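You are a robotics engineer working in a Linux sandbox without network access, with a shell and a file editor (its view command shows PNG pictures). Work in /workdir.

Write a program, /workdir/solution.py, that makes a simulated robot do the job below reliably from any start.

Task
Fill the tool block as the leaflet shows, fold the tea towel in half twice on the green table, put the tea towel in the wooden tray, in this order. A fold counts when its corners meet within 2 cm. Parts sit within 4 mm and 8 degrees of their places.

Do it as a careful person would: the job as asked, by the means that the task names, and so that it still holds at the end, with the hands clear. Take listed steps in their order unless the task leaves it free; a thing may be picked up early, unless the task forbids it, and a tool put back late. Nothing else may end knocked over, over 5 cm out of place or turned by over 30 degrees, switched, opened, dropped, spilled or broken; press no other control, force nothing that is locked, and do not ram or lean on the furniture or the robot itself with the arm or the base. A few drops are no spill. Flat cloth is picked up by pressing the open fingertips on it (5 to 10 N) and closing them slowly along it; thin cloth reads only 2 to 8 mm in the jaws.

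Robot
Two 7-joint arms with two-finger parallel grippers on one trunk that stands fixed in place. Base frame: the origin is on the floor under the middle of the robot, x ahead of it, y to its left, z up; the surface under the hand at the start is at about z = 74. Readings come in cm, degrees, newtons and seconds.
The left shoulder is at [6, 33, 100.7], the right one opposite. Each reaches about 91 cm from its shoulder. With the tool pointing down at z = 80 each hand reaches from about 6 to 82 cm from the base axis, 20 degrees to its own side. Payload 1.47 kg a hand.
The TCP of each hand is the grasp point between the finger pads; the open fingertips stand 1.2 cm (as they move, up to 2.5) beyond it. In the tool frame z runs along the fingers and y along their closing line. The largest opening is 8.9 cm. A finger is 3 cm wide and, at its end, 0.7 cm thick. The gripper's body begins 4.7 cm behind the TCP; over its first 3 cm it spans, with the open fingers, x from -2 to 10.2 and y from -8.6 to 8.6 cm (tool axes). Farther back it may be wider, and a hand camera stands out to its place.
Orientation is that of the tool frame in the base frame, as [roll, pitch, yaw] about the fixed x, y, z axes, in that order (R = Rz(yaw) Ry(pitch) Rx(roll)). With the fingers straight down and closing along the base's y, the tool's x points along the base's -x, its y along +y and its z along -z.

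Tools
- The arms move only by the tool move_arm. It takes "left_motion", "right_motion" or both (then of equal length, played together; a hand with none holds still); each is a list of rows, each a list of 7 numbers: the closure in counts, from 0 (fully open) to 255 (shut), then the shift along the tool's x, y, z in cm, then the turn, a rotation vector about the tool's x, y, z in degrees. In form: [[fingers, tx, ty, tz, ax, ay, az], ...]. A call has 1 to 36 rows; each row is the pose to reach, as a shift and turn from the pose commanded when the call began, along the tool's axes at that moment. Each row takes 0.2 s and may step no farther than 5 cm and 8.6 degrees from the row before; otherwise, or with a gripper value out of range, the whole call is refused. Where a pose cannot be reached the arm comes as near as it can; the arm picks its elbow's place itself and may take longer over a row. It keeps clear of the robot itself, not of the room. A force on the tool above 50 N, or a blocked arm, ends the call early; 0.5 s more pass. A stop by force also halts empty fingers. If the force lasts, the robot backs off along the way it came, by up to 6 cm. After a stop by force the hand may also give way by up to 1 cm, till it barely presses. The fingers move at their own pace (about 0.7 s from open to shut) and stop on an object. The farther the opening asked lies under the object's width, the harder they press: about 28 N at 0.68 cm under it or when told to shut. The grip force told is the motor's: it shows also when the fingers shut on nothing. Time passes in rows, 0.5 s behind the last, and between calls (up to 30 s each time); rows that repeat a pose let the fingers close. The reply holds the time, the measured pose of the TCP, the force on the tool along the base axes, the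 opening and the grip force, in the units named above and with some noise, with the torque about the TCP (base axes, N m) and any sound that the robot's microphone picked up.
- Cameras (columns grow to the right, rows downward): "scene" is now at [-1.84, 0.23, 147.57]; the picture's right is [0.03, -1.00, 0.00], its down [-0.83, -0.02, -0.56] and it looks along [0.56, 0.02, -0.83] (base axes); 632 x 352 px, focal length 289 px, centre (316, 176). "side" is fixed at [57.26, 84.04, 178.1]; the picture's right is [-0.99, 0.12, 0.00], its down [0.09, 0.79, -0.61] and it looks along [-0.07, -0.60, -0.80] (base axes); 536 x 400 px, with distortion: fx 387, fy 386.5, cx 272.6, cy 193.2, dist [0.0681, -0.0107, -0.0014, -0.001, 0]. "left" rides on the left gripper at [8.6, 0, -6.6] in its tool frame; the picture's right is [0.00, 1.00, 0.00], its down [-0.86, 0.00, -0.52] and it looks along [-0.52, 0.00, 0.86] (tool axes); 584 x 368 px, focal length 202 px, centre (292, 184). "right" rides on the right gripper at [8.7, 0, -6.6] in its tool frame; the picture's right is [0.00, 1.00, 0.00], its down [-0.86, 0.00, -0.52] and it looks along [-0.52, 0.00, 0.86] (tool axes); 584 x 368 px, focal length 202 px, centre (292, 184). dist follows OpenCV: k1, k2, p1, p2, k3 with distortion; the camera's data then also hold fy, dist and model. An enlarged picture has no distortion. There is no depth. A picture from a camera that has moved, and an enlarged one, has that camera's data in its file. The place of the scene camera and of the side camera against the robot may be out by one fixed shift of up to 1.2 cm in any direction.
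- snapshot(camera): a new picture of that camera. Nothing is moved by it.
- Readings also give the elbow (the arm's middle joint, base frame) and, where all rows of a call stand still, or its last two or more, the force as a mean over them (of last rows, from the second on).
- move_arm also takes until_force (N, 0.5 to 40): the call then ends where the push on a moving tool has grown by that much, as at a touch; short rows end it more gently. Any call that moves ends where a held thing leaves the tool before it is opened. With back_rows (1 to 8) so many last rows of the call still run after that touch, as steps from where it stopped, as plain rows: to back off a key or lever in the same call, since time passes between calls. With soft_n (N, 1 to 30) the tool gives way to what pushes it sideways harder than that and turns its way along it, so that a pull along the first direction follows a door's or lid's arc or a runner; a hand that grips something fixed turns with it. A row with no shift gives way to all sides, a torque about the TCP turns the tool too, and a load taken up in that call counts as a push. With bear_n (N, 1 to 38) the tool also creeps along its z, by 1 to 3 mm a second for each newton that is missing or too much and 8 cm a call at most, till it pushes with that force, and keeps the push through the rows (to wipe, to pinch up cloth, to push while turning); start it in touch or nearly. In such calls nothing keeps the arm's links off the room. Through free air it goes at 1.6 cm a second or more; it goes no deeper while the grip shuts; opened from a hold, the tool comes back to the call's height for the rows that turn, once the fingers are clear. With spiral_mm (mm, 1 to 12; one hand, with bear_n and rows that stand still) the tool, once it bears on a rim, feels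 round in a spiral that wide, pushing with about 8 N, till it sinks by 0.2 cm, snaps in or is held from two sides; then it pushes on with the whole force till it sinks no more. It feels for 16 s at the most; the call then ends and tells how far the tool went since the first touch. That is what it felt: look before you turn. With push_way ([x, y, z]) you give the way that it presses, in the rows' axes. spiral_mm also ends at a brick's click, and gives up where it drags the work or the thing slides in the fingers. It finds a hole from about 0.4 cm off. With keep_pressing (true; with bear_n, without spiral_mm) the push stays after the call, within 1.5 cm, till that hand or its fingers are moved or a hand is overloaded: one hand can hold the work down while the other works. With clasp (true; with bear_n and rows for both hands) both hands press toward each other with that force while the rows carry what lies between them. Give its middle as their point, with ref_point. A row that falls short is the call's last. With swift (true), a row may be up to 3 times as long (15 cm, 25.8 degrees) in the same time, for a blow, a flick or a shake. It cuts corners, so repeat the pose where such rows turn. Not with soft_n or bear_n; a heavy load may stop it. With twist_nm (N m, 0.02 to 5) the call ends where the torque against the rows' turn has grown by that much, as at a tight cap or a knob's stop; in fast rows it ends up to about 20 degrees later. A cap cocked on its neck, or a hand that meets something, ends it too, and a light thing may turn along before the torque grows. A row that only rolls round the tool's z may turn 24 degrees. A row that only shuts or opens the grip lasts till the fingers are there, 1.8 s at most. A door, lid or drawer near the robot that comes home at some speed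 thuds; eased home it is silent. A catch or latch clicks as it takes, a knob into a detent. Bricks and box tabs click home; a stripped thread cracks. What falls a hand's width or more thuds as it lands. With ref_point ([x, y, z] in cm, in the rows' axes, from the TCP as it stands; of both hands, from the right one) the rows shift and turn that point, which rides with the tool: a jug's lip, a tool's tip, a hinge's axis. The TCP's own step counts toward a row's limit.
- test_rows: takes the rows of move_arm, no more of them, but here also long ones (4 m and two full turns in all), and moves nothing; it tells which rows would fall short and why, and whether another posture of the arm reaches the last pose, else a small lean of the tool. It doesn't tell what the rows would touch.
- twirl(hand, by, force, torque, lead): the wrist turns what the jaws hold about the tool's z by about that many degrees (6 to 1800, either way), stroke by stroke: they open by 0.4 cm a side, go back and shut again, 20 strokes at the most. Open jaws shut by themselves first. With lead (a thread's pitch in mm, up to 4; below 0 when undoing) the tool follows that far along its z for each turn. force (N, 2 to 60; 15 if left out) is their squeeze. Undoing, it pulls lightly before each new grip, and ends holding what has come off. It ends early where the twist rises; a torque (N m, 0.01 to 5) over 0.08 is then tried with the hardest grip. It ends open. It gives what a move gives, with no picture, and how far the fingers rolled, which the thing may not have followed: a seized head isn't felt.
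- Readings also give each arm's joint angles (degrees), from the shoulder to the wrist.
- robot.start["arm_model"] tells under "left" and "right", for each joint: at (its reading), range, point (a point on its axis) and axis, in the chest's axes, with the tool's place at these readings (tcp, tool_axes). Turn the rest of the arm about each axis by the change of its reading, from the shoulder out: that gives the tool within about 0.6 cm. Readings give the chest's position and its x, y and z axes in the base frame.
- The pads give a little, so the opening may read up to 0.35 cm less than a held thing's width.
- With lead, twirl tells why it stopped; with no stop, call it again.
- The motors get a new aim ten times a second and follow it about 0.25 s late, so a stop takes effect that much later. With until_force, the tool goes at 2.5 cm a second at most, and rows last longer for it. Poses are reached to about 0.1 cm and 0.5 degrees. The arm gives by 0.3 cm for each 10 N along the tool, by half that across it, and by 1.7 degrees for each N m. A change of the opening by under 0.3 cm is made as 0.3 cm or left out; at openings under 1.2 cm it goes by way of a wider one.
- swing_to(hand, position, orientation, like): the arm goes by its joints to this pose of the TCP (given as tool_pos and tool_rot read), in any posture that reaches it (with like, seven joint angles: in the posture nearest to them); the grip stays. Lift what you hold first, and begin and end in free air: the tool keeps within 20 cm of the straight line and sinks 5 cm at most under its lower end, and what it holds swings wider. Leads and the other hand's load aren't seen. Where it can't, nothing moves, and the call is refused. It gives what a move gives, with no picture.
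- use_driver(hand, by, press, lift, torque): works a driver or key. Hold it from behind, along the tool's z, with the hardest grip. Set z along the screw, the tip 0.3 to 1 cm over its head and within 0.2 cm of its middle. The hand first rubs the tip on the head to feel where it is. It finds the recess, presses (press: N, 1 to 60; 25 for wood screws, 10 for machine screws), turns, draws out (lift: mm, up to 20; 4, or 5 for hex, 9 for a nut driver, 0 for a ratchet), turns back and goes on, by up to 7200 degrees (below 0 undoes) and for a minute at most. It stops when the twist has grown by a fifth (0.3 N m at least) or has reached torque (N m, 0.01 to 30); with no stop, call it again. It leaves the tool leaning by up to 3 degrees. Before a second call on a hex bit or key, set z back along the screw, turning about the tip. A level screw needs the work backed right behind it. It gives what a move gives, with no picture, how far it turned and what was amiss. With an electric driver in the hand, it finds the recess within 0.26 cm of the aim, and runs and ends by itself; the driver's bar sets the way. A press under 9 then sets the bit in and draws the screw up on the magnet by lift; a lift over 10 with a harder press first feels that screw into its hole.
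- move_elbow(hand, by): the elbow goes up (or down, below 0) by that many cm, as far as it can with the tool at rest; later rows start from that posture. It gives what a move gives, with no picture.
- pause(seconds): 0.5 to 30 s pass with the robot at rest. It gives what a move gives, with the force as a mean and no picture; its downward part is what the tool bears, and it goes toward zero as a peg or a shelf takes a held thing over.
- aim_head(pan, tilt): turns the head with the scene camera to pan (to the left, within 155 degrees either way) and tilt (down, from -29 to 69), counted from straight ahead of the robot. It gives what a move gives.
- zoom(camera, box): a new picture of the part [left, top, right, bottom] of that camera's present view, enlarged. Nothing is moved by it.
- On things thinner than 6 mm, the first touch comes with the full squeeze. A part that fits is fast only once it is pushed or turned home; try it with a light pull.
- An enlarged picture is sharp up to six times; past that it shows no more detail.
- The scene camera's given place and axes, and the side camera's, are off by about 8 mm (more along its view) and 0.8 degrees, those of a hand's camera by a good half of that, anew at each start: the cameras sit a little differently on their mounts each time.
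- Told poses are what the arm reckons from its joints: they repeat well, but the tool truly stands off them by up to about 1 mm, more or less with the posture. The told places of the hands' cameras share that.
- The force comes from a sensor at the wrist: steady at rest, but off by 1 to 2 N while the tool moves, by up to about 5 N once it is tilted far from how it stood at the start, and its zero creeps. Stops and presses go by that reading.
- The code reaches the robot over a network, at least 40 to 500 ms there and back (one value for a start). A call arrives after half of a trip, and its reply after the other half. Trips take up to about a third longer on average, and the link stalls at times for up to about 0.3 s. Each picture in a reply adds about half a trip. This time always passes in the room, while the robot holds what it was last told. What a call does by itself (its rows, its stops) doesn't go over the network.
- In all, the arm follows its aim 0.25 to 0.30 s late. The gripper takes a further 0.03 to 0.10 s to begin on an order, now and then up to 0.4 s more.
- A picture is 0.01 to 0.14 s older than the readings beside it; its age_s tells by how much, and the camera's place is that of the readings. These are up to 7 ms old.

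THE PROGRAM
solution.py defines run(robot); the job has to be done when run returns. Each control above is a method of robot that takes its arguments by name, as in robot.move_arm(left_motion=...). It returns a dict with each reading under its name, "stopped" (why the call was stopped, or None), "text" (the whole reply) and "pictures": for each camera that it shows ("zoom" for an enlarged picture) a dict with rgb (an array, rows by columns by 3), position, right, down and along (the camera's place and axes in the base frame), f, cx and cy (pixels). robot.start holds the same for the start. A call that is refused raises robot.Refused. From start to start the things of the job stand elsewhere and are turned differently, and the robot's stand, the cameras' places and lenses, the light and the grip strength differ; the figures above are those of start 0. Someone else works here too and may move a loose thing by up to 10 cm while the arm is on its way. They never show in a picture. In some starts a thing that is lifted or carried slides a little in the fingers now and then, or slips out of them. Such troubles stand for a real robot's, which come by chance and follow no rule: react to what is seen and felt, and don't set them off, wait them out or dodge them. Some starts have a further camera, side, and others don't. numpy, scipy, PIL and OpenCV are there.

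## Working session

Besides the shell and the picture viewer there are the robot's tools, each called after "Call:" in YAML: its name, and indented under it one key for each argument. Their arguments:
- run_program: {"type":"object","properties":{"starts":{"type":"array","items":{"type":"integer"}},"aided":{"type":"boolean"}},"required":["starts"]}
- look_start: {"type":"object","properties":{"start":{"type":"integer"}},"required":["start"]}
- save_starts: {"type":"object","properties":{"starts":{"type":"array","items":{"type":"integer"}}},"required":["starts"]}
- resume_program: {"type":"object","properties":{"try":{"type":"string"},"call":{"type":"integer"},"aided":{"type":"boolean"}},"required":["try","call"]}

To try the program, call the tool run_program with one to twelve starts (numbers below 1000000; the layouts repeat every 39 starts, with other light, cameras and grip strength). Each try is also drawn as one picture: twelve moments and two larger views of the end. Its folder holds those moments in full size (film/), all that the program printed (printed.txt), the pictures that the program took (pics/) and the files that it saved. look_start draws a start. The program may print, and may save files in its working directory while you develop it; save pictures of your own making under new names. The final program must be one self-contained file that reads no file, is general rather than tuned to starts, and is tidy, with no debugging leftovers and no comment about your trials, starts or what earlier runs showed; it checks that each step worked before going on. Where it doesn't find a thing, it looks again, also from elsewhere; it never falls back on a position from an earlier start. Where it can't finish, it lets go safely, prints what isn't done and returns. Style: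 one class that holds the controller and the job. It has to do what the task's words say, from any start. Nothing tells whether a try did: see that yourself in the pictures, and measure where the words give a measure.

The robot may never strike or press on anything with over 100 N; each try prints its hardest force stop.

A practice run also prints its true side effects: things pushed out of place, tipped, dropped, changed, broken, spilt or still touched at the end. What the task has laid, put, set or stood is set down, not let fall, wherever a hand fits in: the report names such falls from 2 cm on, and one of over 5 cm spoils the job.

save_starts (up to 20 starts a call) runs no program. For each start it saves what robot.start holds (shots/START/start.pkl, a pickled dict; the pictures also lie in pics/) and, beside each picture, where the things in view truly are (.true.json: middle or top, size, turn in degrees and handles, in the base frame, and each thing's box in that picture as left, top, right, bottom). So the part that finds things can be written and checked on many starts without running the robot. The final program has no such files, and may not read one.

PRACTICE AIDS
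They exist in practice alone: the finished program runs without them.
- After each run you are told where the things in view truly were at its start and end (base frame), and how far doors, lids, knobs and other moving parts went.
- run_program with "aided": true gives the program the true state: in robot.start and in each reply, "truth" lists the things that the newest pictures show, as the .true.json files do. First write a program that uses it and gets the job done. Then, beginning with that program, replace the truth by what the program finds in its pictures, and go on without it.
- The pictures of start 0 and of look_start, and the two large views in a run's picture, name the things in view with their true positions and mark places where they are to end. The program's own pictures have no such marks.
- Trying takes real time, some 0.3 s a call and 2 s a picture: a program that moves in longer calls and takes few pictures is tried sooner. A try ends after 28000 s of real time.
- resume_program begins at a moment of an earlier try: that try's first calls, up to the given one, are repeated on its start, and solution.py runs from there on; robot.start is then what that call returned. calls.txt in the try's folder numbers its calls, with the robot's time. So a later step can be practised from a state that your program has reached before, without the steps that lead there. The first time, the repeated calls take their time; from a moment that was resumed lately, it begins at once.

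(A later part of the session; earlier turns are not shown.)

Call:
run_program:
  starts: [27339,27341,27343,27345,27348,27349,27350,27356,27357,27359,27334,27320]
  aided: true

```text
start 27339: the program ran to its end; ended at 196 s after 84 calls; force stops 0; side effects: none; picture: runs/096_start27339/film.png
truly, at the start (base frame, cm): tool block middle [59.5, 33.7, 76.0], turned 89.0 degrees; little spade middle [41.1, 30.8, 74.7], turned -174.0 degrees; little rake middle [29.5, 25.2, 74.7], turned -180.0 degrees; little tamper middle [45.3, 33.1, 74.7], turned -180.0 degrees; little brush middle [35.3, 31.6, 74.7], turned 179.0 degrees; little dibber middle [50.7, 32.6, 74.7], turned 167.0 degrees; gravel vial middle [66.4, 6.8, 77.0], turned 146.0 degrees; sand vial middle [83.0, -2.7, 77.0], turned 166.0 degrees; charcoal vial middle [67.6, -9.2, 77.0], turned -148.0 degrees; chalk vial middle [84.6, 5.7, 77.0], turned 20.0 degrees; bark vial middle [64.5, 16.8, 77.0], turned -86.0 degrees; tea towel middle [42.8, -4.6, 74.1], its own corners [[28.8, -25.6, 74.1], [56.9, -24.7, 74.1], [56.2, 15.5, 74.1], [28.1, 14.7, 74.1]], 100% lying open; green table top [66.5, 0.0, 74.0], turned 90.0 degrees; wooden tray top [58.4, -40.9, 74.5], turned 70.0 degrees
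truly, at the end (base frame, cm): tool block middle [59.5, 33.7, 76.0], turned 89.0 degrees; little spade middle [41.1, 30.8, 74.7], turned -174.0 degrees; little rake middle [29.5, 25.2, 74.7], turned -180.0 degrees; little tamper middle [45.3, 33.1, 74.7], turned -180.0 degrees; little brush middle [35.3, 31.6, 74.7], turned 179.0 degrees; little dibber middle [50.7, 32.6, 74.7], turned 167.0 degrees; gravel vial middle [66.4, 6.8, 77.0], turned 146.0 degrees; sand vial middle [83.0, -2.7, 77.0], turned 166.0 degrees; charcoal vial middle [67.6, -9.2, 77.0], turned -148.0 degrees; chalk vial middle [84.6, 5.7, 77.0], turned 20.0 degrees; bark vial middle [64.5, 16.8, 77.0], turned -86.0 degrees; tea towel middle [57.9, -39.1, 74.9], its own corners [[65.2, -48.7, 74.6], [65.1, -48.3, 74.8], [65.6, -48.0, 74.8], [64.8, -47.5, 76.1]], 27% lying open; green table top [66.5, 0.0, 74.0], turned 90.0 degrees; wooden tray top [58.1, -40.5, 74.5], turned 70.0 degrees; wooden tray middle [58.1, -40.5, 75.4], turned -110.0 degrees; folded yellow t-shirt middle [51.5, 76.8, 77.1], turned -89.0 degrees

start 27341: the program ran to its end; ended at 214 s after 86 calls; force stops 0; side effects: none; picture: runs/096_start27341/film.png
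truly, at the start (base frame, cm): tool block middle [65.3, 22.3, 76.0], turned 103.0 degrees; little spade middle [45.7, 26.6, 74.7], turned -180.0 degrees; little rake middle [35.3, 26.4, 74.7], turned -177.0 degrees; little tamper middle [50.3, 22.1, 74.7], turned -178.0 degrees; little brush middle [41.5, 24.7, 74.7], turned 180.0 degrees; little dibber middle [54.3, 25.5, 74.7], turned 178.0 degrees; gravel vial middle [78.7, -5.7, 77.0], turned 32.0 degrees; sand vial middle [69.5, 1.7, 77.0], turned -156.0 degrees; charcoal vial middle [82.8, -12.8, 77.0], turned 34.0 degrees; chalk vial middle [68.8, -6.5, 77.0], turned -101.0 degrees; bark vial middle [73.6, -11.4, 77.0], turned -171.0 degrees; tea towel middle [50.3, -14.3, 74.1], its own corners [[35.9, -35.0, 74.1], [64.0, -34.7, 74.1], [64.1, 5.6, 74.1], [36.0, 5.3, 74.1]], 100% lying open; green table top [71.5, -10.0, 74.0], turned 90.0 degrees; wooden tray top [59.2, -47.8, 74.5], turned 91.0 degrees; wooden tray middle [59.2, -47.8, 75.4], turned -89.0 degrees
truly, at the end (base frame, cm): tool block middle [65.3, 22.3, 76.0], turned 103.0 degrees; little spade middle [45.7, 26.6, 74.7], turned -180.0 degrees; little rake middle [35.3, 26.4, 74.7], turned -177.0 degrees; little tamper middle [50.3, 22.1, 74.7], turned -178.0 degrees; little brush middle [41.5, 24.7, 74.7], turned 180.0 degrees; little dibber middle [54.3, 25.5, 74.7], turned 178.0 degrees; gravel vial middle [78.7, -5.7, 77.0], turned 32.0 degrees; sand vial middle [69.5, 1.7, 77.0], turned -156.0 degrees; charcoal vial middle [82.8, -12.8, 77.0], turned 34.0 degrees; chalk vial middle [68.8, -6.5, 77.0], turned -101.0 degrees; bark vial middle [73.6, -11.4, 77.0], turned -171.0 degrees; tea towel middle [58.6, -47.4, 75.0], its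 own corners [[68.2, -54.7, 74.6], [68.1, -54.2, 74.8], [68.3, -54.4, 74.9], [66.2, -54.0, 76.0]], 28% lying open; green table top [71.5, -10.0, 74.0], turned 90.0 degrees; wooden tray top [59.1, -48.3, 74.5], turned 89.0 degrees; wooden tray middle [59.1, -48.3, 75.4], turned -91.0 degrees; folded yellow t-shirt middle [56.5, 66.8, 77.1], turned -89.0 degrees

start 27343: the program ran to its end; ended at 213 s after 82 calls; force stops 0; side effects: none; picture: runs/096_start27343/film.png
truly, at the start (base frame, cm): tool block middle [54.5, 37.8, 76.0], turned 87.0 degrees; little spade middle [34.8, 27.3, 74.7], turned -178.0 degrees; little rake middle [26.6, 23.7, 74.7], turned 172.0 degrees; little tamper middle [40.1, 21.5, 74.7], turned -173.0 degrees; little brush middle [31.1, 26.4, 74.7], turned -180.0 degrees; little dibber middle [45.2, 22.4, 74.7], turned -173.0 degrees; gravel vial middle [67.9, 1.4, 77.0], turned -177.0 degrees; sand vial middle [57.4, -9.7, 77.0], turned -55.0 degrees; charcoal vial middle [62.7, -11.6, 77.0], turned -173.0 degrees; chalk vial middle [59.9, 7.2, 77.0], turned 33.0 degrees; bark vial middle [61.5, -2.4, 77.0], turned -97.0 degrees; tea towel middle [37.3, -9.1, 74.1], its own corners [[23.1, -30.0, 74.1], [51.3, -29.3, 74.1], [50.8, 10.9, 74.1], [22.7, 10.3, 74.1]], 100% lying open; green table top [61.5, -5.0, 74.0], turned 90.0 degrees; wooden tray top [39.9, -47.5, 74.5], turned 107.0 degrees
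truly, at the end (base frame, cm): tool block middle [54.5, 37.8, 76.0], turned 87.0 degrees; little spade middle [34.8, 27.3, 74.7], turned -178.0 degrees; little rake middle [26.6, 23.7, 74.7], turned 172.0 degrees; little tamper middle [40.1, 21.5, 74.7], turned -173.0 degrees; little brush middle [31.1, 26.4, 74.7], turned -180.0 degrees; little dibber middle [45.2, 22.4, 74.7], turned -173.0 degrees; gravel vial middle [67.9, 1.4, 77.0], turned -177.0 degrees; sand vial middle [57.4, -9.7, 77.0], turned -55.0 degrees; charcoal vial middle [62.7, -11.6, 77.0], turned -173.0 degrees; chalk vial middle [59.9, 7.2, 77.0], turned 33.0 degrees; bark vial middle [61.5, -2.4, 77.0], turned -97.0 degrees; tea towel middle [39.2, -46.9, 75.0], its own corners [[50.9, -50.7, 74.6], [50.7, -50.3, 74.8], [50.3, -50.4, 74.9], [49.0, -50.6, 75.7]], 27% lying open; green table top [61.5, -5.0, 74.0], turned 90.0 degrees; wooden tray top [40.0, -47.3, 74.5], turned 108.0 degrees; wooden tray middle [40.0, -47.3, 75.4], turned -72.0 degrees; folded yellow t-shirt middle [46.5, 71.8, 77.1], turned -89.0 degrees

start 27345: the program ran to its end; ended at 199 s after 89 calls; force stops 0; side effects: none; picture: runs/096_start27345/film.png
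truly, at the start (base frame, cm): tool block middle [54.6, 30.8, 76.0], turned -99.0 degrees; little spade middle [36.8, 22.6, 74.7], turned 180.0 degrees; little rake middle [29.1, 24.3, 74.7], turned 180.0 degrees; little tamper middle [40.3, 23.1, 74.7], turned -180.0 degrees; little brush middle [33.3, 28.0, 74.7], turned 180.0 degrees; little dibber middle [44.1, 23.4, 74.7], turned -179.0 degrees; gravel vial middle [69.9, -19.7, 77.0], turned 58.0 degrees; sand vial middle [58.2, -14.2, 77.0], turned 2.0 degrees; charcoal vial middle [57.5, 8.8, 77.0], turned 79.0 degrees; chalk vial middle [56.6, 0.5, 77.0], turned -19.0 degrees; bark vial middle [67.3, -1.2, 77.0], turned 5.0 degrees; tea towel middle [36.8, -14.5, 74.1], its own corners [[21.8, -34.8, 74.1], [50.0, -35.3, 74.1], [51.1, 5.0, 74.1], [23.0, 5.4, 74.1]], 100% lying open; green table top [61.5, -10.0, 74.0], turned 90.0 degrees; wooden tray top [53.8, -49.8, 74.5], turned 112.0 degrees; wooden tray middle [53.8, -49.8, 75.4], turned -68.0 degrees; tool block leaflet middle [81.9, 22.2, 87.3], turned -94.0 degrees
truly, at the end (base frame, cm): tool block middle [54.6, 30.8, 76.0], turned -99.0 degrees; little spade middle [36.8, 22.6, 74.7], turned 180.0 degrees; little rake middle [29.1, 24.3, 74.7], turned 180.0 degrees; little tamper middle [40.3, 23.1, 74.7], turned -180.0 degrees; little brush middle [33.3, 28.0, 74.7], turned 180.0 degrees; little dibber middle [44.1, 23.4, 74.7], turned -179.0 degrees; gravel vial middle [69.9, -19.7, 77.0], turned 58.0 degrees; sand vial middle [60.1, -14.6, 77.0], turned 18.0 degrees; charcoal vial middle [57.5, 8.8, 77.0], turned 79.0 degrees; chalk vial middle [58.2, 1.0, 77.0], turned 0.0 degrees; bark vial middle [67.3, -1.2, 77.0], turned 5.0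 degrees; tea towel middle [53.0, -49.1, 75.0], its own corners [[64.8, -51.6, 74.6], [64.4, -51.7, 74.8], [64.6, -52.1, 74.9], [63.0, -52.9, 75.4]], 28% lying open; green table top [61.5, -10.0, 74.0], turned 90.0 degrees; wooden tray top [53.6, -49.6, 74.5], turned 112.0 degrees; wooden tray middle [53.6, -49.6, 75.4], turned -68.0 degrees; folded yellow t-shirt middle [46.5, 66.8, 77.1], turned -89.0 degrees

start 27348: the program ran to its end; ended at 188 s after 82 calls; force stops 0; side effects: none; picture: runs/096_start27348/film.png
truly, at the start (base frame, cm): tool block middle [60.3, 35.1, 76.0], turned -74.0 degrees; little spade middle [40.0, 28.2, 74.7], turned 178.0 degrees; little rake middle [30.0, 33.2, 74.7], turned -178.0 degrees; little tamper middle [44.2, 36.5, 74.7], turned 176.0 degrees; little brush middle [35.8, 32.8, 74.7], turned -177.0 degrees; little dibber middle [49.4, 34.8, 74.7], turned 177.0 degrees; gravel vial middle [63.7, 14.2, 77.0], turned 160.0 degrees; sand vial middle [63.3, -3.7, 77.0], turned -52.0 degrees; charcoal vial middle [64.0, 6.7, 77.0], turned -58.0 degrees; chalk vial middle [79.2, -14.1, 77.0], turned -163.0 degrees; bark vial middle [70.2, 1.3, 77.0], turned -109.0 degrees; tea towel middle [43.6, -5.4, 74.1], its own corners [[28.5, -25.7, 74.1], [56.7, -26.2, 74.1], [58.0, 14.0, 74.1], [29.9, 14.6, 74.1]], 100% lying open; green table top [66.5, 0.0, 74.0], turned 90.0 degrees; wooden tray top [53.5, -39.6, 74.5], turned 111.0 degrees; wooden tray middle [53.5, -39.6, 75.4], turned -69.0 degrees
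truly, at the end (base frame, cm): tool block middle [60.3, 35.1, 76.0], turned -74.0 degrees; little spade middle [40.0, 28.2, 74.7], turned 178.0 degrees; little rake middle [30.0, 33.2, 74.7], turned -178.0 degrees; little tamper middle [44.2, 36.5, 74.7], turned 176.0 degrees; little brush middle [35.8, 32.8, 74.7], turned -177.0 degrees; little dibber middle [49.4, 34.8, 74.7], turned 177.0 degrees; gravel vial middle [63.7, 14.2, 77.0], turned 160.0 degrees; sand vial middle [63.3, -3.7, 77.0], turned -52.0 degrees; charcoal vial middle [64.0, 6.7, 77.0], turned -58.0 degrees; chalk vial middle [79.2, -14.1, 77.0], turned -163.0 degrees; bark vial middle [70.2, 1.3, 77.0], turned -109.0 degrees; tea towel middle [52.8, -39.7, 74.9], its own corners [[64.1, -43.1, 74.6], [63.9, -43.0, 74.8], [64.1, -43.3, 74.9], [63.1, -43.5, 75.4]], 27% lying open; green table top [66.5, 0.0, 74.0], turned 90.0 degrees; wooden tray top [53.6, -39.3, 74.5], turned 114.0 degrees; wooden tray middle [53.6, -39.3, 75.4], turned -66.0 degrees; folded yellow t-shirt middle [51.5, 76.8, 77.1], turned -89.0 degrees

start 27349: the program ran to its end; ended at 201 s after 84 calls; force stops 0; side effects: none; picture: runs/096_start27349/film.png
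truly, at the start (base frame, cm): tool block middle [58.4, 25.4, 76.0], turned -86.0 degrees; little spade middle [40.5, 24.9, 74.7], turned -175.0 degrees; little rake middle [30.4, 25.9, 74.7], turned -173.0 degrees; little tamper middle [45.3, 23.1, 74.7], turned -180.0 degrees; little brush middle [35.7, 23.7, 74.7], turned -178.0 degrees; little dibber middle [49.5, 17.4, 74.7], turned -171.0 degrees; gravel vial middle [61.7, -5.4, 77.0], turned -170.0 degrees; sand vial middle [76.2, -5.6, 77.0], turned -76.0 degrees; charcoal vial middle [79.6, -18.9, 77.0], turned -17.0 degrees; chalk vial middle [73.9, -18.1, 77.0], turned -21.0 degrees; bark vial middle [65.0, 5.0, 77.0], turned -136.0 degrees; tea towel middle [42.8, -14.1, 74.1], its own corners [[27.4, -34.1, 74.1], [55.6, -35.1, 74.1], [57.5, 5.1, 74.1], [29.4, 6.1, 74.1]], 100% lying open; green table top [66.5, -10.0, 74.0], turned 90.0 degrees; wooden tray top [57.1, -48.0, 74.5], turned 105.0 degrees
truly, at the end (base frame, cm): tool block middle [58.4, 25.4, 76.0], turned -86.0 degrees; little spade middle [40.5, 24.9, 74.7], turned -175.0 degrees; little rake middle [30.4, 25.9, 74.7], turned -173.0 degrees; little tamper middle [45.3, 23.1, 74.7], turned -180.0 degrees; little brush middle [35.7, 23.7, 74.7], turned -178.0 degrees; little dibber middle [49.5, 17.4, 74.7], turned -171.0 degrees; gravel vial middle [61.7, -5.4, 77.0], turned -170.0 degrees; sand vial middle [76.2, -5.6, 77.0], turned -76.0 degrees; charcoal vial middle [79.6, -18.9, 77.0], turned -17.0 degrees; chalk vial middle [73.9, -18.1, 77.0], turned -21.0 degrees; bark vial middle [65.0, 5.0, 77.0], turned -136.0 degrees; tea towel middle [56.7, -47.5, 75.0], its own corners [[67.5, -52.0, 74.6], [67.6, -51.7, 74.7],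 [67.8, -51.8, 74.8], [66.2, -51.7, 75.9]], 27% lying open; green table top [66.5, -10.0, 74.0], turned 90.0 degrees; wooden tray top [57.2, -47.9, 74.5], turned 105.0 degrees; wooden tray middle [57.2, -47.9, 75.4], turned -75.0 degrees; folded yellow t-shirt middle [51.5, 66.8, 77.1], turned -89.0 degrees

start 27350: the program ran to its end; ended at 187 s after 86 calls; force stops 0; side effects: none; picture: runs/096_start27350/film.png
truly, at the start (base frame, cm): tool block middle [61.7, 39.0, 76.0], turned 101.0 degrees; little spade middle [40.5, 30.5, 74.7], turned -180.0 degrees; little rake middle [30.1, 37.1, 74.7], turned -176.0 degrees; little tamper middle [44.3, 29.8, 74.7], turned -177.0 degrees; little brush middle [35.9, 29.6, 74.7], turned -179.0 degrees; little dibber middle [51.9, 31.9, 74.7], turned -177.0 degrees; gravel vial middle [64.1, 1.5, 77.0], turned -94.0 degrees; sand vial middle [65.2, -19.1, 77.0], turned -141.0 degrees; charcoal vial middle [79.8, -10.2, 77.0], turned -64.0 degrees; chalk vial middle [69.9, -1.9, 77.0], turned -22.0 degrees; bark vial middle [67.7, 16.5, 77.0], turned -131.0 degrees; tea towel middle [44.1, -1.5, 74.1], its own corners [[29.5, -22.1, 74.1], [57.6, -22.0, 74.1], [58.1, 18.2, 74.1], [29.9, 18.2, 74.1]], 100% lying open; green table top [66.5, 0.0, 74.0], turned 90.0 degrees; wooden tray top [45.1, -39.1, 74.5], turned 111.0 degrees; wooden tray middle [45.1, -39.1, 75.4], turned -69.0 degrees
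truly, at the end (base frame, cm): tool block middle [61.7, 39.0, 76.0], turned 101.0 degrees; little spade middle [40.5, 30.5, 74.7], turned -180.0 degrees; little rake middle [30.1, 37.1, 74.7], turned -176.0 degrees; little tamper middle [44.3, 29.8, 74.7], turned -177.0 degrees; little brush middle [35.9, 29.6, 74.7], turned -179.0 degrees; little dibber middle [51.9, 31.9, 74.7], turned -177.0 degrees; gravel vial middle [64.1, 1.5, 77.0], turned -94.0 degrees; sand vial middle [65.2, -19.1, 77.0], turned -141.0 degrees; charcoal vial middle [79.8, -10.2, 77.0], turned -64.0 degrees; chalk vial middle [69.9, -1.9, 77.0], turned -22.0 degrees; bark vial middle [67.7, 16.5, 77.0], turned -131.0 degrees; tea towel middle [44.8, -39.5, 75.0], its own corners [[56.5, -42.4, 74.6], [56.3, -42.3, 74.8], [56.3, -42.0, 74.8], [54.9, -42.1, 76.1]], 27% lying open; green table top [66.5, 0.0, 74.0], turned 90.0 degrees; wooden tray top [45.7, -39.4, 74.5], turned 112.0 degrees; wooden tray middle [45.7, -39.4, 75.4], turned -68.0 degrees; folded yellow t-shirt middle [51.5, 76.8, 77.1], turned -89.0 degrees

start 27356: the program ran to its end; ended at 205 s after 85 calls; force stops 0; side effects: none; picture: runs/096_start27356/film.png
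truly, at the start (base frame, cm): tool block middle [60.4, 34.0, 76.0], turned 89.0 degrees; little spade middle [41.3, 24.9, 74.7], turned 177.0 degrees; little rake middle [29.7, 31.9, 74.7], turned -178.0 degrees; little tamper middle [47.7, 32.5, 74.7], turned 180.0 degrees; little brush middle [35.5, 21.5, 74.7], turned -180.0 degrees; little dibber middle [51.8, 24.8, 74.7], turned -178.0 degrees; gravel vial middle [63.9, -0.8, 77.0], turned -85.0 degrees; sand vial middle [77.4, -2.9, 77.0], turned -58.0 degrees; charcoal vial middle [64.5, -13.1, 77.0], turned 17.0 degrees; chalk vial middle [76.5, 9.6, 77.0], turned 17.0 degrees; bark vial middle [69.5, 9.4, 77.0], turned 97.0 degrees; tea towel middle [42.7, -6.4, 74.1], its own corners [[26.8, -26.0, 74.1], [54.9, -27.7, 74.1], [57.9, 12.4, 74.1], [29.8, 14.1, 74.1]], 100% lying open; green table top [66.5, -5.0, 74.0], turned 90.0 degrees; wooden tray top [48.5, -48.0, 74.5], turned 84.0 degrees; wooden tray middle [48.5, -48.0, 75.4], turned -96.0 degrees
truly, at the end (base frame, cm): tool block middle [60.4, 34.0, 76.0], turned 89.0 degrees; little spade middle [41.3, 24.9, 74.7], turned 177.0 degrees; little rake middle [29.7, 31.9, 74.7], turned -178.0 degrees; little tamper middle [47.7, 32.5, 74.7], turned 180.0 degrees; little brush middle [35.5, 21.5, 74.7], turned -180.0 degrees; little dibber middle [51.8, 24.8, 74.7], turned -178.0 degrees; gravel vial middle [63.9, -0.8, 77.0], turned -85.0 degrees; sand vial middle [77.4, -2.9, 77.0], turned -58.0 degrees; charcoal vial middle [64.5, -13.1, 77.0], turned 17.0 degrees; chalk vial middle [76.5, 9.6, 77.0], turned 17.0 degrees; bark vial middle [69.5, 9.4, 77.0], turned 97.0 degrees; tea towel middle [48.0, -47.8, 74.9], its own corners [[56.7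, -55.9, 74.6], [56.6, -55.6, 74.8], [56.8, -55.7, 74.9], [56.2, -55.4, 75.7]], 27% lying open; green table top [66.5, -5.0, 74.0], turned 90.0 degrees; wooden tray top [48.8, -48.4, 74.5], turned 84.0 degrees; wooden tray middle [48.8, -48.4, 75.4], turned -96.0 degrees; folded yellow t-shirt middle [51.5, 71.8, 77.1], turned -89.0 degrees

start 27357: the program ran to its end; ended at 215 s after 92 calls; force stops 0; side effects: none; picture: runs/096_start27357/film.png
truly, at the start (base frame, cm): tool block middle [57.6, 38.9, 76.0], turned -99.0 degrees; little spade middle [35.2, 33.2, 74.7], turned -176.0 degrees; little rake middle [25.5, 33.4, 74.7], turned -174.0 degrees; little tamper middle [40.1, 42.6, 74.7], turned 179.0 degrees; little brush middle [30.2, 32.5, 74.7], turned 178.0 degrees; little dibber middle [44.6, 34.2, 74.7], turned 178.0 degrees; gravel vial middle [57.4, 13.6, 77.0], turned 126.0 degrees; sand vial middle [74.5, -0.3, 77.0], turned 2.0 degrees; charcoal vial middle [63.3, 0.3, 77.0], turned 176.0 degrees; chalk vial middle [57.2, 22.3, 77.0], turned -65.0 degrees; bark vial middle [57.3, -1.9, 77.0], turned 106.0 degrees; tea towel middle [37.5, 0.0, 74.1], its own corners [[21.9, -19.8, 74.1], [49.4, -20.7, 76.0], [52.5, 18.9, 74.1], [24.4, 20.3, 74.1]], 100% lying open; green table top [61.5, 5.0, 74.0], turned 90.0 degrees; wooden tray top [52.7, -34.5, 74.5], turned 62.0 degrees; tool block leaflet middle [77.0, 28.3, 87.3], turned -89.0 degrees
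truly, at the end (base frame, cm): tool block middle [57.6, 38.9, 76.0], turned -99.0 degrees; little spade middle [35.2, 33.2, 74.7], turned -176.0 degrees; little rake middle [25.5, 33.4, 74.7], turned -174.0 degrees; little tamper middle [40.1, 42.6, 74.7], turned 179.0 degrees; little brush middle [30.2, 32.5, 74.7], turned 178.0 degrees; little dibber middle [44.6, 34.2, 74.7], turned 178.0 degrees; gravel vial middle [58.1, 13.3, 77.0], turned 111.0 degrees; sand vial middle [74.5, -0.3, 77.0], turned 2.0 degrees; charcoal vial middle [63.3, 0.3, 77.0], turned 176.0 degrees; chalk vial middle [57.2, 22.3, 77.0], turned -65.0 degrees; bark vial middle [59.0, -3.1, 77.0], turned 138.0 degrees; tea towel middle [52.1, -34.1, 74.9], its own corners [[57.3, -44.8, 74.6], [56.8, -44.5, 74.8], [56.4, -45.0, 74.9], [55.5, -44.6, 75.5]], 28% lying open; green table top [61.5, 5.0, 74.0], turned 90.0 degrees; wooden tray top [52.7, -34.5, 74.5], turned 63.0 degrees; wooden tray middle [52.7, -34.5, 75.4], turned -117.0 degrees; folded yellow t-shirt middle [46.5, 81.8, 77.1], turned -89.0 degrees

start 27359: the program ran to its end; ended at 189 s after 84 calls; force stops 0; side effects: none; picture: runs/096_start27359/film.png
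truly, at the start (base frame, cm): tool block middle [61.4, 24.6, 76.0], turned 84.0 degrees; little spade middle [41.0, 26.5, 74.7], turned -178.0 degrees; little rake middle [31.6, 33.0, 74.7], turned 178.0 degrees; little tamper middle [44.9, 27.8, 74.7], turned 179.0 degrees; little brush middle [36.5, 26.6, 74.7], turned 173.0 degrees; little dibber middle [49.4, 30.4, 74.7], turned -172.0 degrees; gravel vial middle [63.1, -22.4, 77.0], turned 131.0 degrees; sand vial middle [81.7, -12.6, 77.0], turned 106.0 degrees; charcoal vial middle [82.1, -3.5, 77.0], turned 7.0 degrees; chalk vial middle [72.7, -5.9, 77.0], turned -99.0 degrees; bark vial middle [64.4, 4.9, 77.0], turned 21.0 degrees; tea towel middle [43.7, -7.2, 74.1], its own corners [[29.6, -28.2, 74.1], [57.7, -27.4, 74.1], [57.1, 12.9, 74.1], [29.0, 12.1, 74.1]], 100% lying open; green table top [66.5, -5.0, 74.0], turned 90.0 degrees; wooden tray top [52.9, -44.5, 74.5], turned 73.0 degrees; tool block leaflet middle [79.5, 29.3, 87.3], turned -88.0 degrees; wooden tray middle [52.9, -44.5, 75.4], turned -107.0 degrees
truly, at the end (base frame, cm): tool block middle [61.4, 24.6, 76.0], turned 84.0 degrees; little spade middle [41.0, 26.5, 74.7], turned -178.0 degrees; little rake middle [31.6, 33.0, 74.7], turned 178.0 degrees; little tamper middle [44.9, 27.8, 74.7], turned 179.0 degrees; little brush middle [36.5, 26.6, 74.7], turned 173.0 degrees; little dibber middle [49.4, 30.4, 74.7], turned -172.0 degrees; gravel vial middle [63.2, -22.4, 77.0], turned 130.0 degrees; sand vial middle [81.7, -12.6, 77.0], turned 106.0 degrees; charcoal vial middle [82.1, -3.5, 77.0], turned 7.0 degrees; chalk vial middle [72.7, -5.9, 77.0], turned -99.0 degrees; bark vial middle [64.4, 4.9, 77.0], turned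 21.0 degrees; tea towel middle [52.4, -44.4, 74.9], its own corners [[59.6, -53.8, 74.6], [59.5, -53.5, 74.8], [59.4, -53.8, 74.9], [58.6, -53.4, 75.9]], 27% lying open; green table top [66.5, -5.0, 74.0], turned 90.0 degrees; wooden tray top [53.2, -44.9, 74.5], turned 73.0 degrees; wooden tray middle [53.2, -44.9, 75.4], turned -107.0 degrees; folded yellow t-shirt middle [51.5, 71.8, 77.1], turned -89.0 degrees

start 27334: the program ran to its end; ended at 173 s after 80 calls; force stops 0; side effects: none; picture: runs/096_start27334/film.png
truly, at the start (base frame, cm): tool block middle [65.9, 32.2, 76.0], turned 109.0 degrees; little spade middle [46.3, 25.1, 74.7], turned 178.0 degrees; little rake middle [36.3, 31.2, 74.7], turned 174.0 degrees; little tamper middle [50.6, 27.9, 74.7], turned 176.0 degrees; little brush middle [40.8, 24.5, 74.7], turned 178.0 degrees; little dibber middle [54.3, 28.2, 74.7], turned 178.0 degrees; gravel vial middle [76.1, 5.0, 77.0], turned -73.0 degrees; sand vial middle [83.4, -3.8, 77.0], turned -116.0 degrees; charcoal vial middle [70.3, 3.6, 77.0], turned 59.0 degrees; chalk vial middle [73.9, -19.2, 77.0], turned -122.0 degrees; bark vial middle [63.3, 13.9, 77.0], turned 174.0 degrees; tea towel middle [49.7, -8.4, 74.1], its own corners [[34.8, -28.9, 74.1], [63.0, -29.1, 74.1], [63.9, 11.2, 74.1], [35.7, 11.4, 74.1]], 100% lying open; green table top [71.5, -5.0, 74.0], turned 90.0 degrees; wooden tray top [56.6, -45.0, 74.5], turned 93.0 degrees
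truly, at the end (base frame, cm): tool block middle [65.9, 32.2, 76.0], turned 109.0 degrees; little spade middle [46.3, 25.1, 74.7], turned 178.0 degrees; little rake middle [36.3, 31.2, 74.7], turned 174.0 degrees; little tamper middle [50.6, 27.9, 74.7], turned 176.0 degrees; little brush middle [40.8, 24.5, 74.7], turned 178.0 degrees; little dibber middle [54.3, 28.2, 74.7], turned 178.0 degrees; gravel vial middle [76.1, 5.0, 77.0], turned -73.0 degrees; sand vial middle [83.4, -3.8, 77.0], turned -116.0 degrees; charcoal vial middle [70.3, 3.6, 77.0], turned 59.0 degrees; chalk vial middle [73.9, -19.2, 77.0], turned -122.0 degrees; bark vial middle [63.3, 13.9, 77.0], turned 174.0 degrees; tea towel middle [56.2, -45.3, 74.9], its own corners [[65.0, -53.0, 74.6], [64.9, -52.8, 74.8], [65.6, -52.9, 75.0], [65.1, -51.4, 76.0]], 27% lying open; green table top [71.5, -5.0, 74.0], turned 90.0 degrees; wooden tray top [56.7, -44.9, 74.5], turned 93.0 degrees; wooden tray middle [56.7, -44.9, 75.4], turned -87.0 degrees; folded yellow t-shirt middle [56.5, 71.8, 77.1], turned -89.0 degrees

start 27320: the program ran to its end; ended at 189 s after 86 calls; force stops 0; side effects: none; picture: runs/096_start27320/film.png
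truly, at the start (base frame, cm): tool block middle [61.4, 24.6, 76.0], turned 84.0 degrees; little spade middle [41.0, 26.5, 74.7], turned -178.0 degrees; little rake middle [31.6, 33.0, 74.7], turned 178.0 degrees; little tamper middle [44.9, 27.8, 74.7], turned 179.0 degrees; little brush middle [36.5, 26.6, 74.7], turned 173.0 degrees; little dibber middle [49.4, 30.4, 74.7], turned -172.0 degrees; gravel vial middle [63.1, -22.4, 77.0], turned 131.0 degrees; sand vial middle [81.7, -12.6, 77.0], turned 106.0 degrees; charcoal vial middle [82.1, -3.5, 77.0], turned 7.0 degrees; chalk vial middle [72.7, -5.9, 77.0], turned -99.0 degrees; bark vial middle [64.4, 4.9, 77.0], turned 21.0 degrees; tea towel middle [43.7, -7.2, 74.1], its own corners [[29.6, -28.2, 74.1], [57.7, -27.4, 74.1], [57.1, 12.9, 74.1], [29.0, 12.1, 74.1]], 100% lying open; green table top [66.5, -5.0, 74.0], turned 90.0 degrees; wooden tray top [52.9, -44.5, 74.5], turned 73.0 degrees; wooden tray middle [52.9, -44.5, 75.4], turned -107.0 degrees
truly, at the end (base frame, cm): tool block middle [61.4, 24.6, 76.0], turned 84.0 degrees; little spade middle [41.0, 26.5, 74.7], turned -178.0 degrees; little rake middle [31.6, 33.0, 74.7], turned 178.0 degrees; little tamper middle [44.9, 27.8, 74.7], turned 179.0 degrees; little brush middle [36.5, 26.6, 74.7], turned 173.0 degrees; little dibber middle [49.4, 30.4, 74.7], turned -172.0 degrees; gravel vial middle [63.2, -22.4, 77.0], turned 131.0 degrees; sand vial middle [81.7, -12.6, 77.0], turned 106.0 degrees; charcoal vial middle [82.1, -3.5, 77.0], turned 7.0 degrees; chalk vial middle [72.7, -5.9, 77.0], turned -99.0 degrees; bark vial middle [64.4, 4.9, 77.0], turned 21.0 degrees; tea towel middle [51.7, -43.5, 74.9], its own corners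 [[58.8, -53.2, 74.6], [58.5, -53.0, 74.8], [58.4, -53.2, 74.9], [57.9, -52.8, 75.6]], 27% lying open; green table top [66.5, -5.0, 74.0], turned 90.0 degrees; wooden tray top [52.4, -44.0, 74.5], turned 72.0 degrees; wooden tray middle [52.4, -44.0, 75.4], turned -108.0 degrees; folded yellow t-shirt middle [51.5, 71.8, 77.1], turned -89.0 degrees
```

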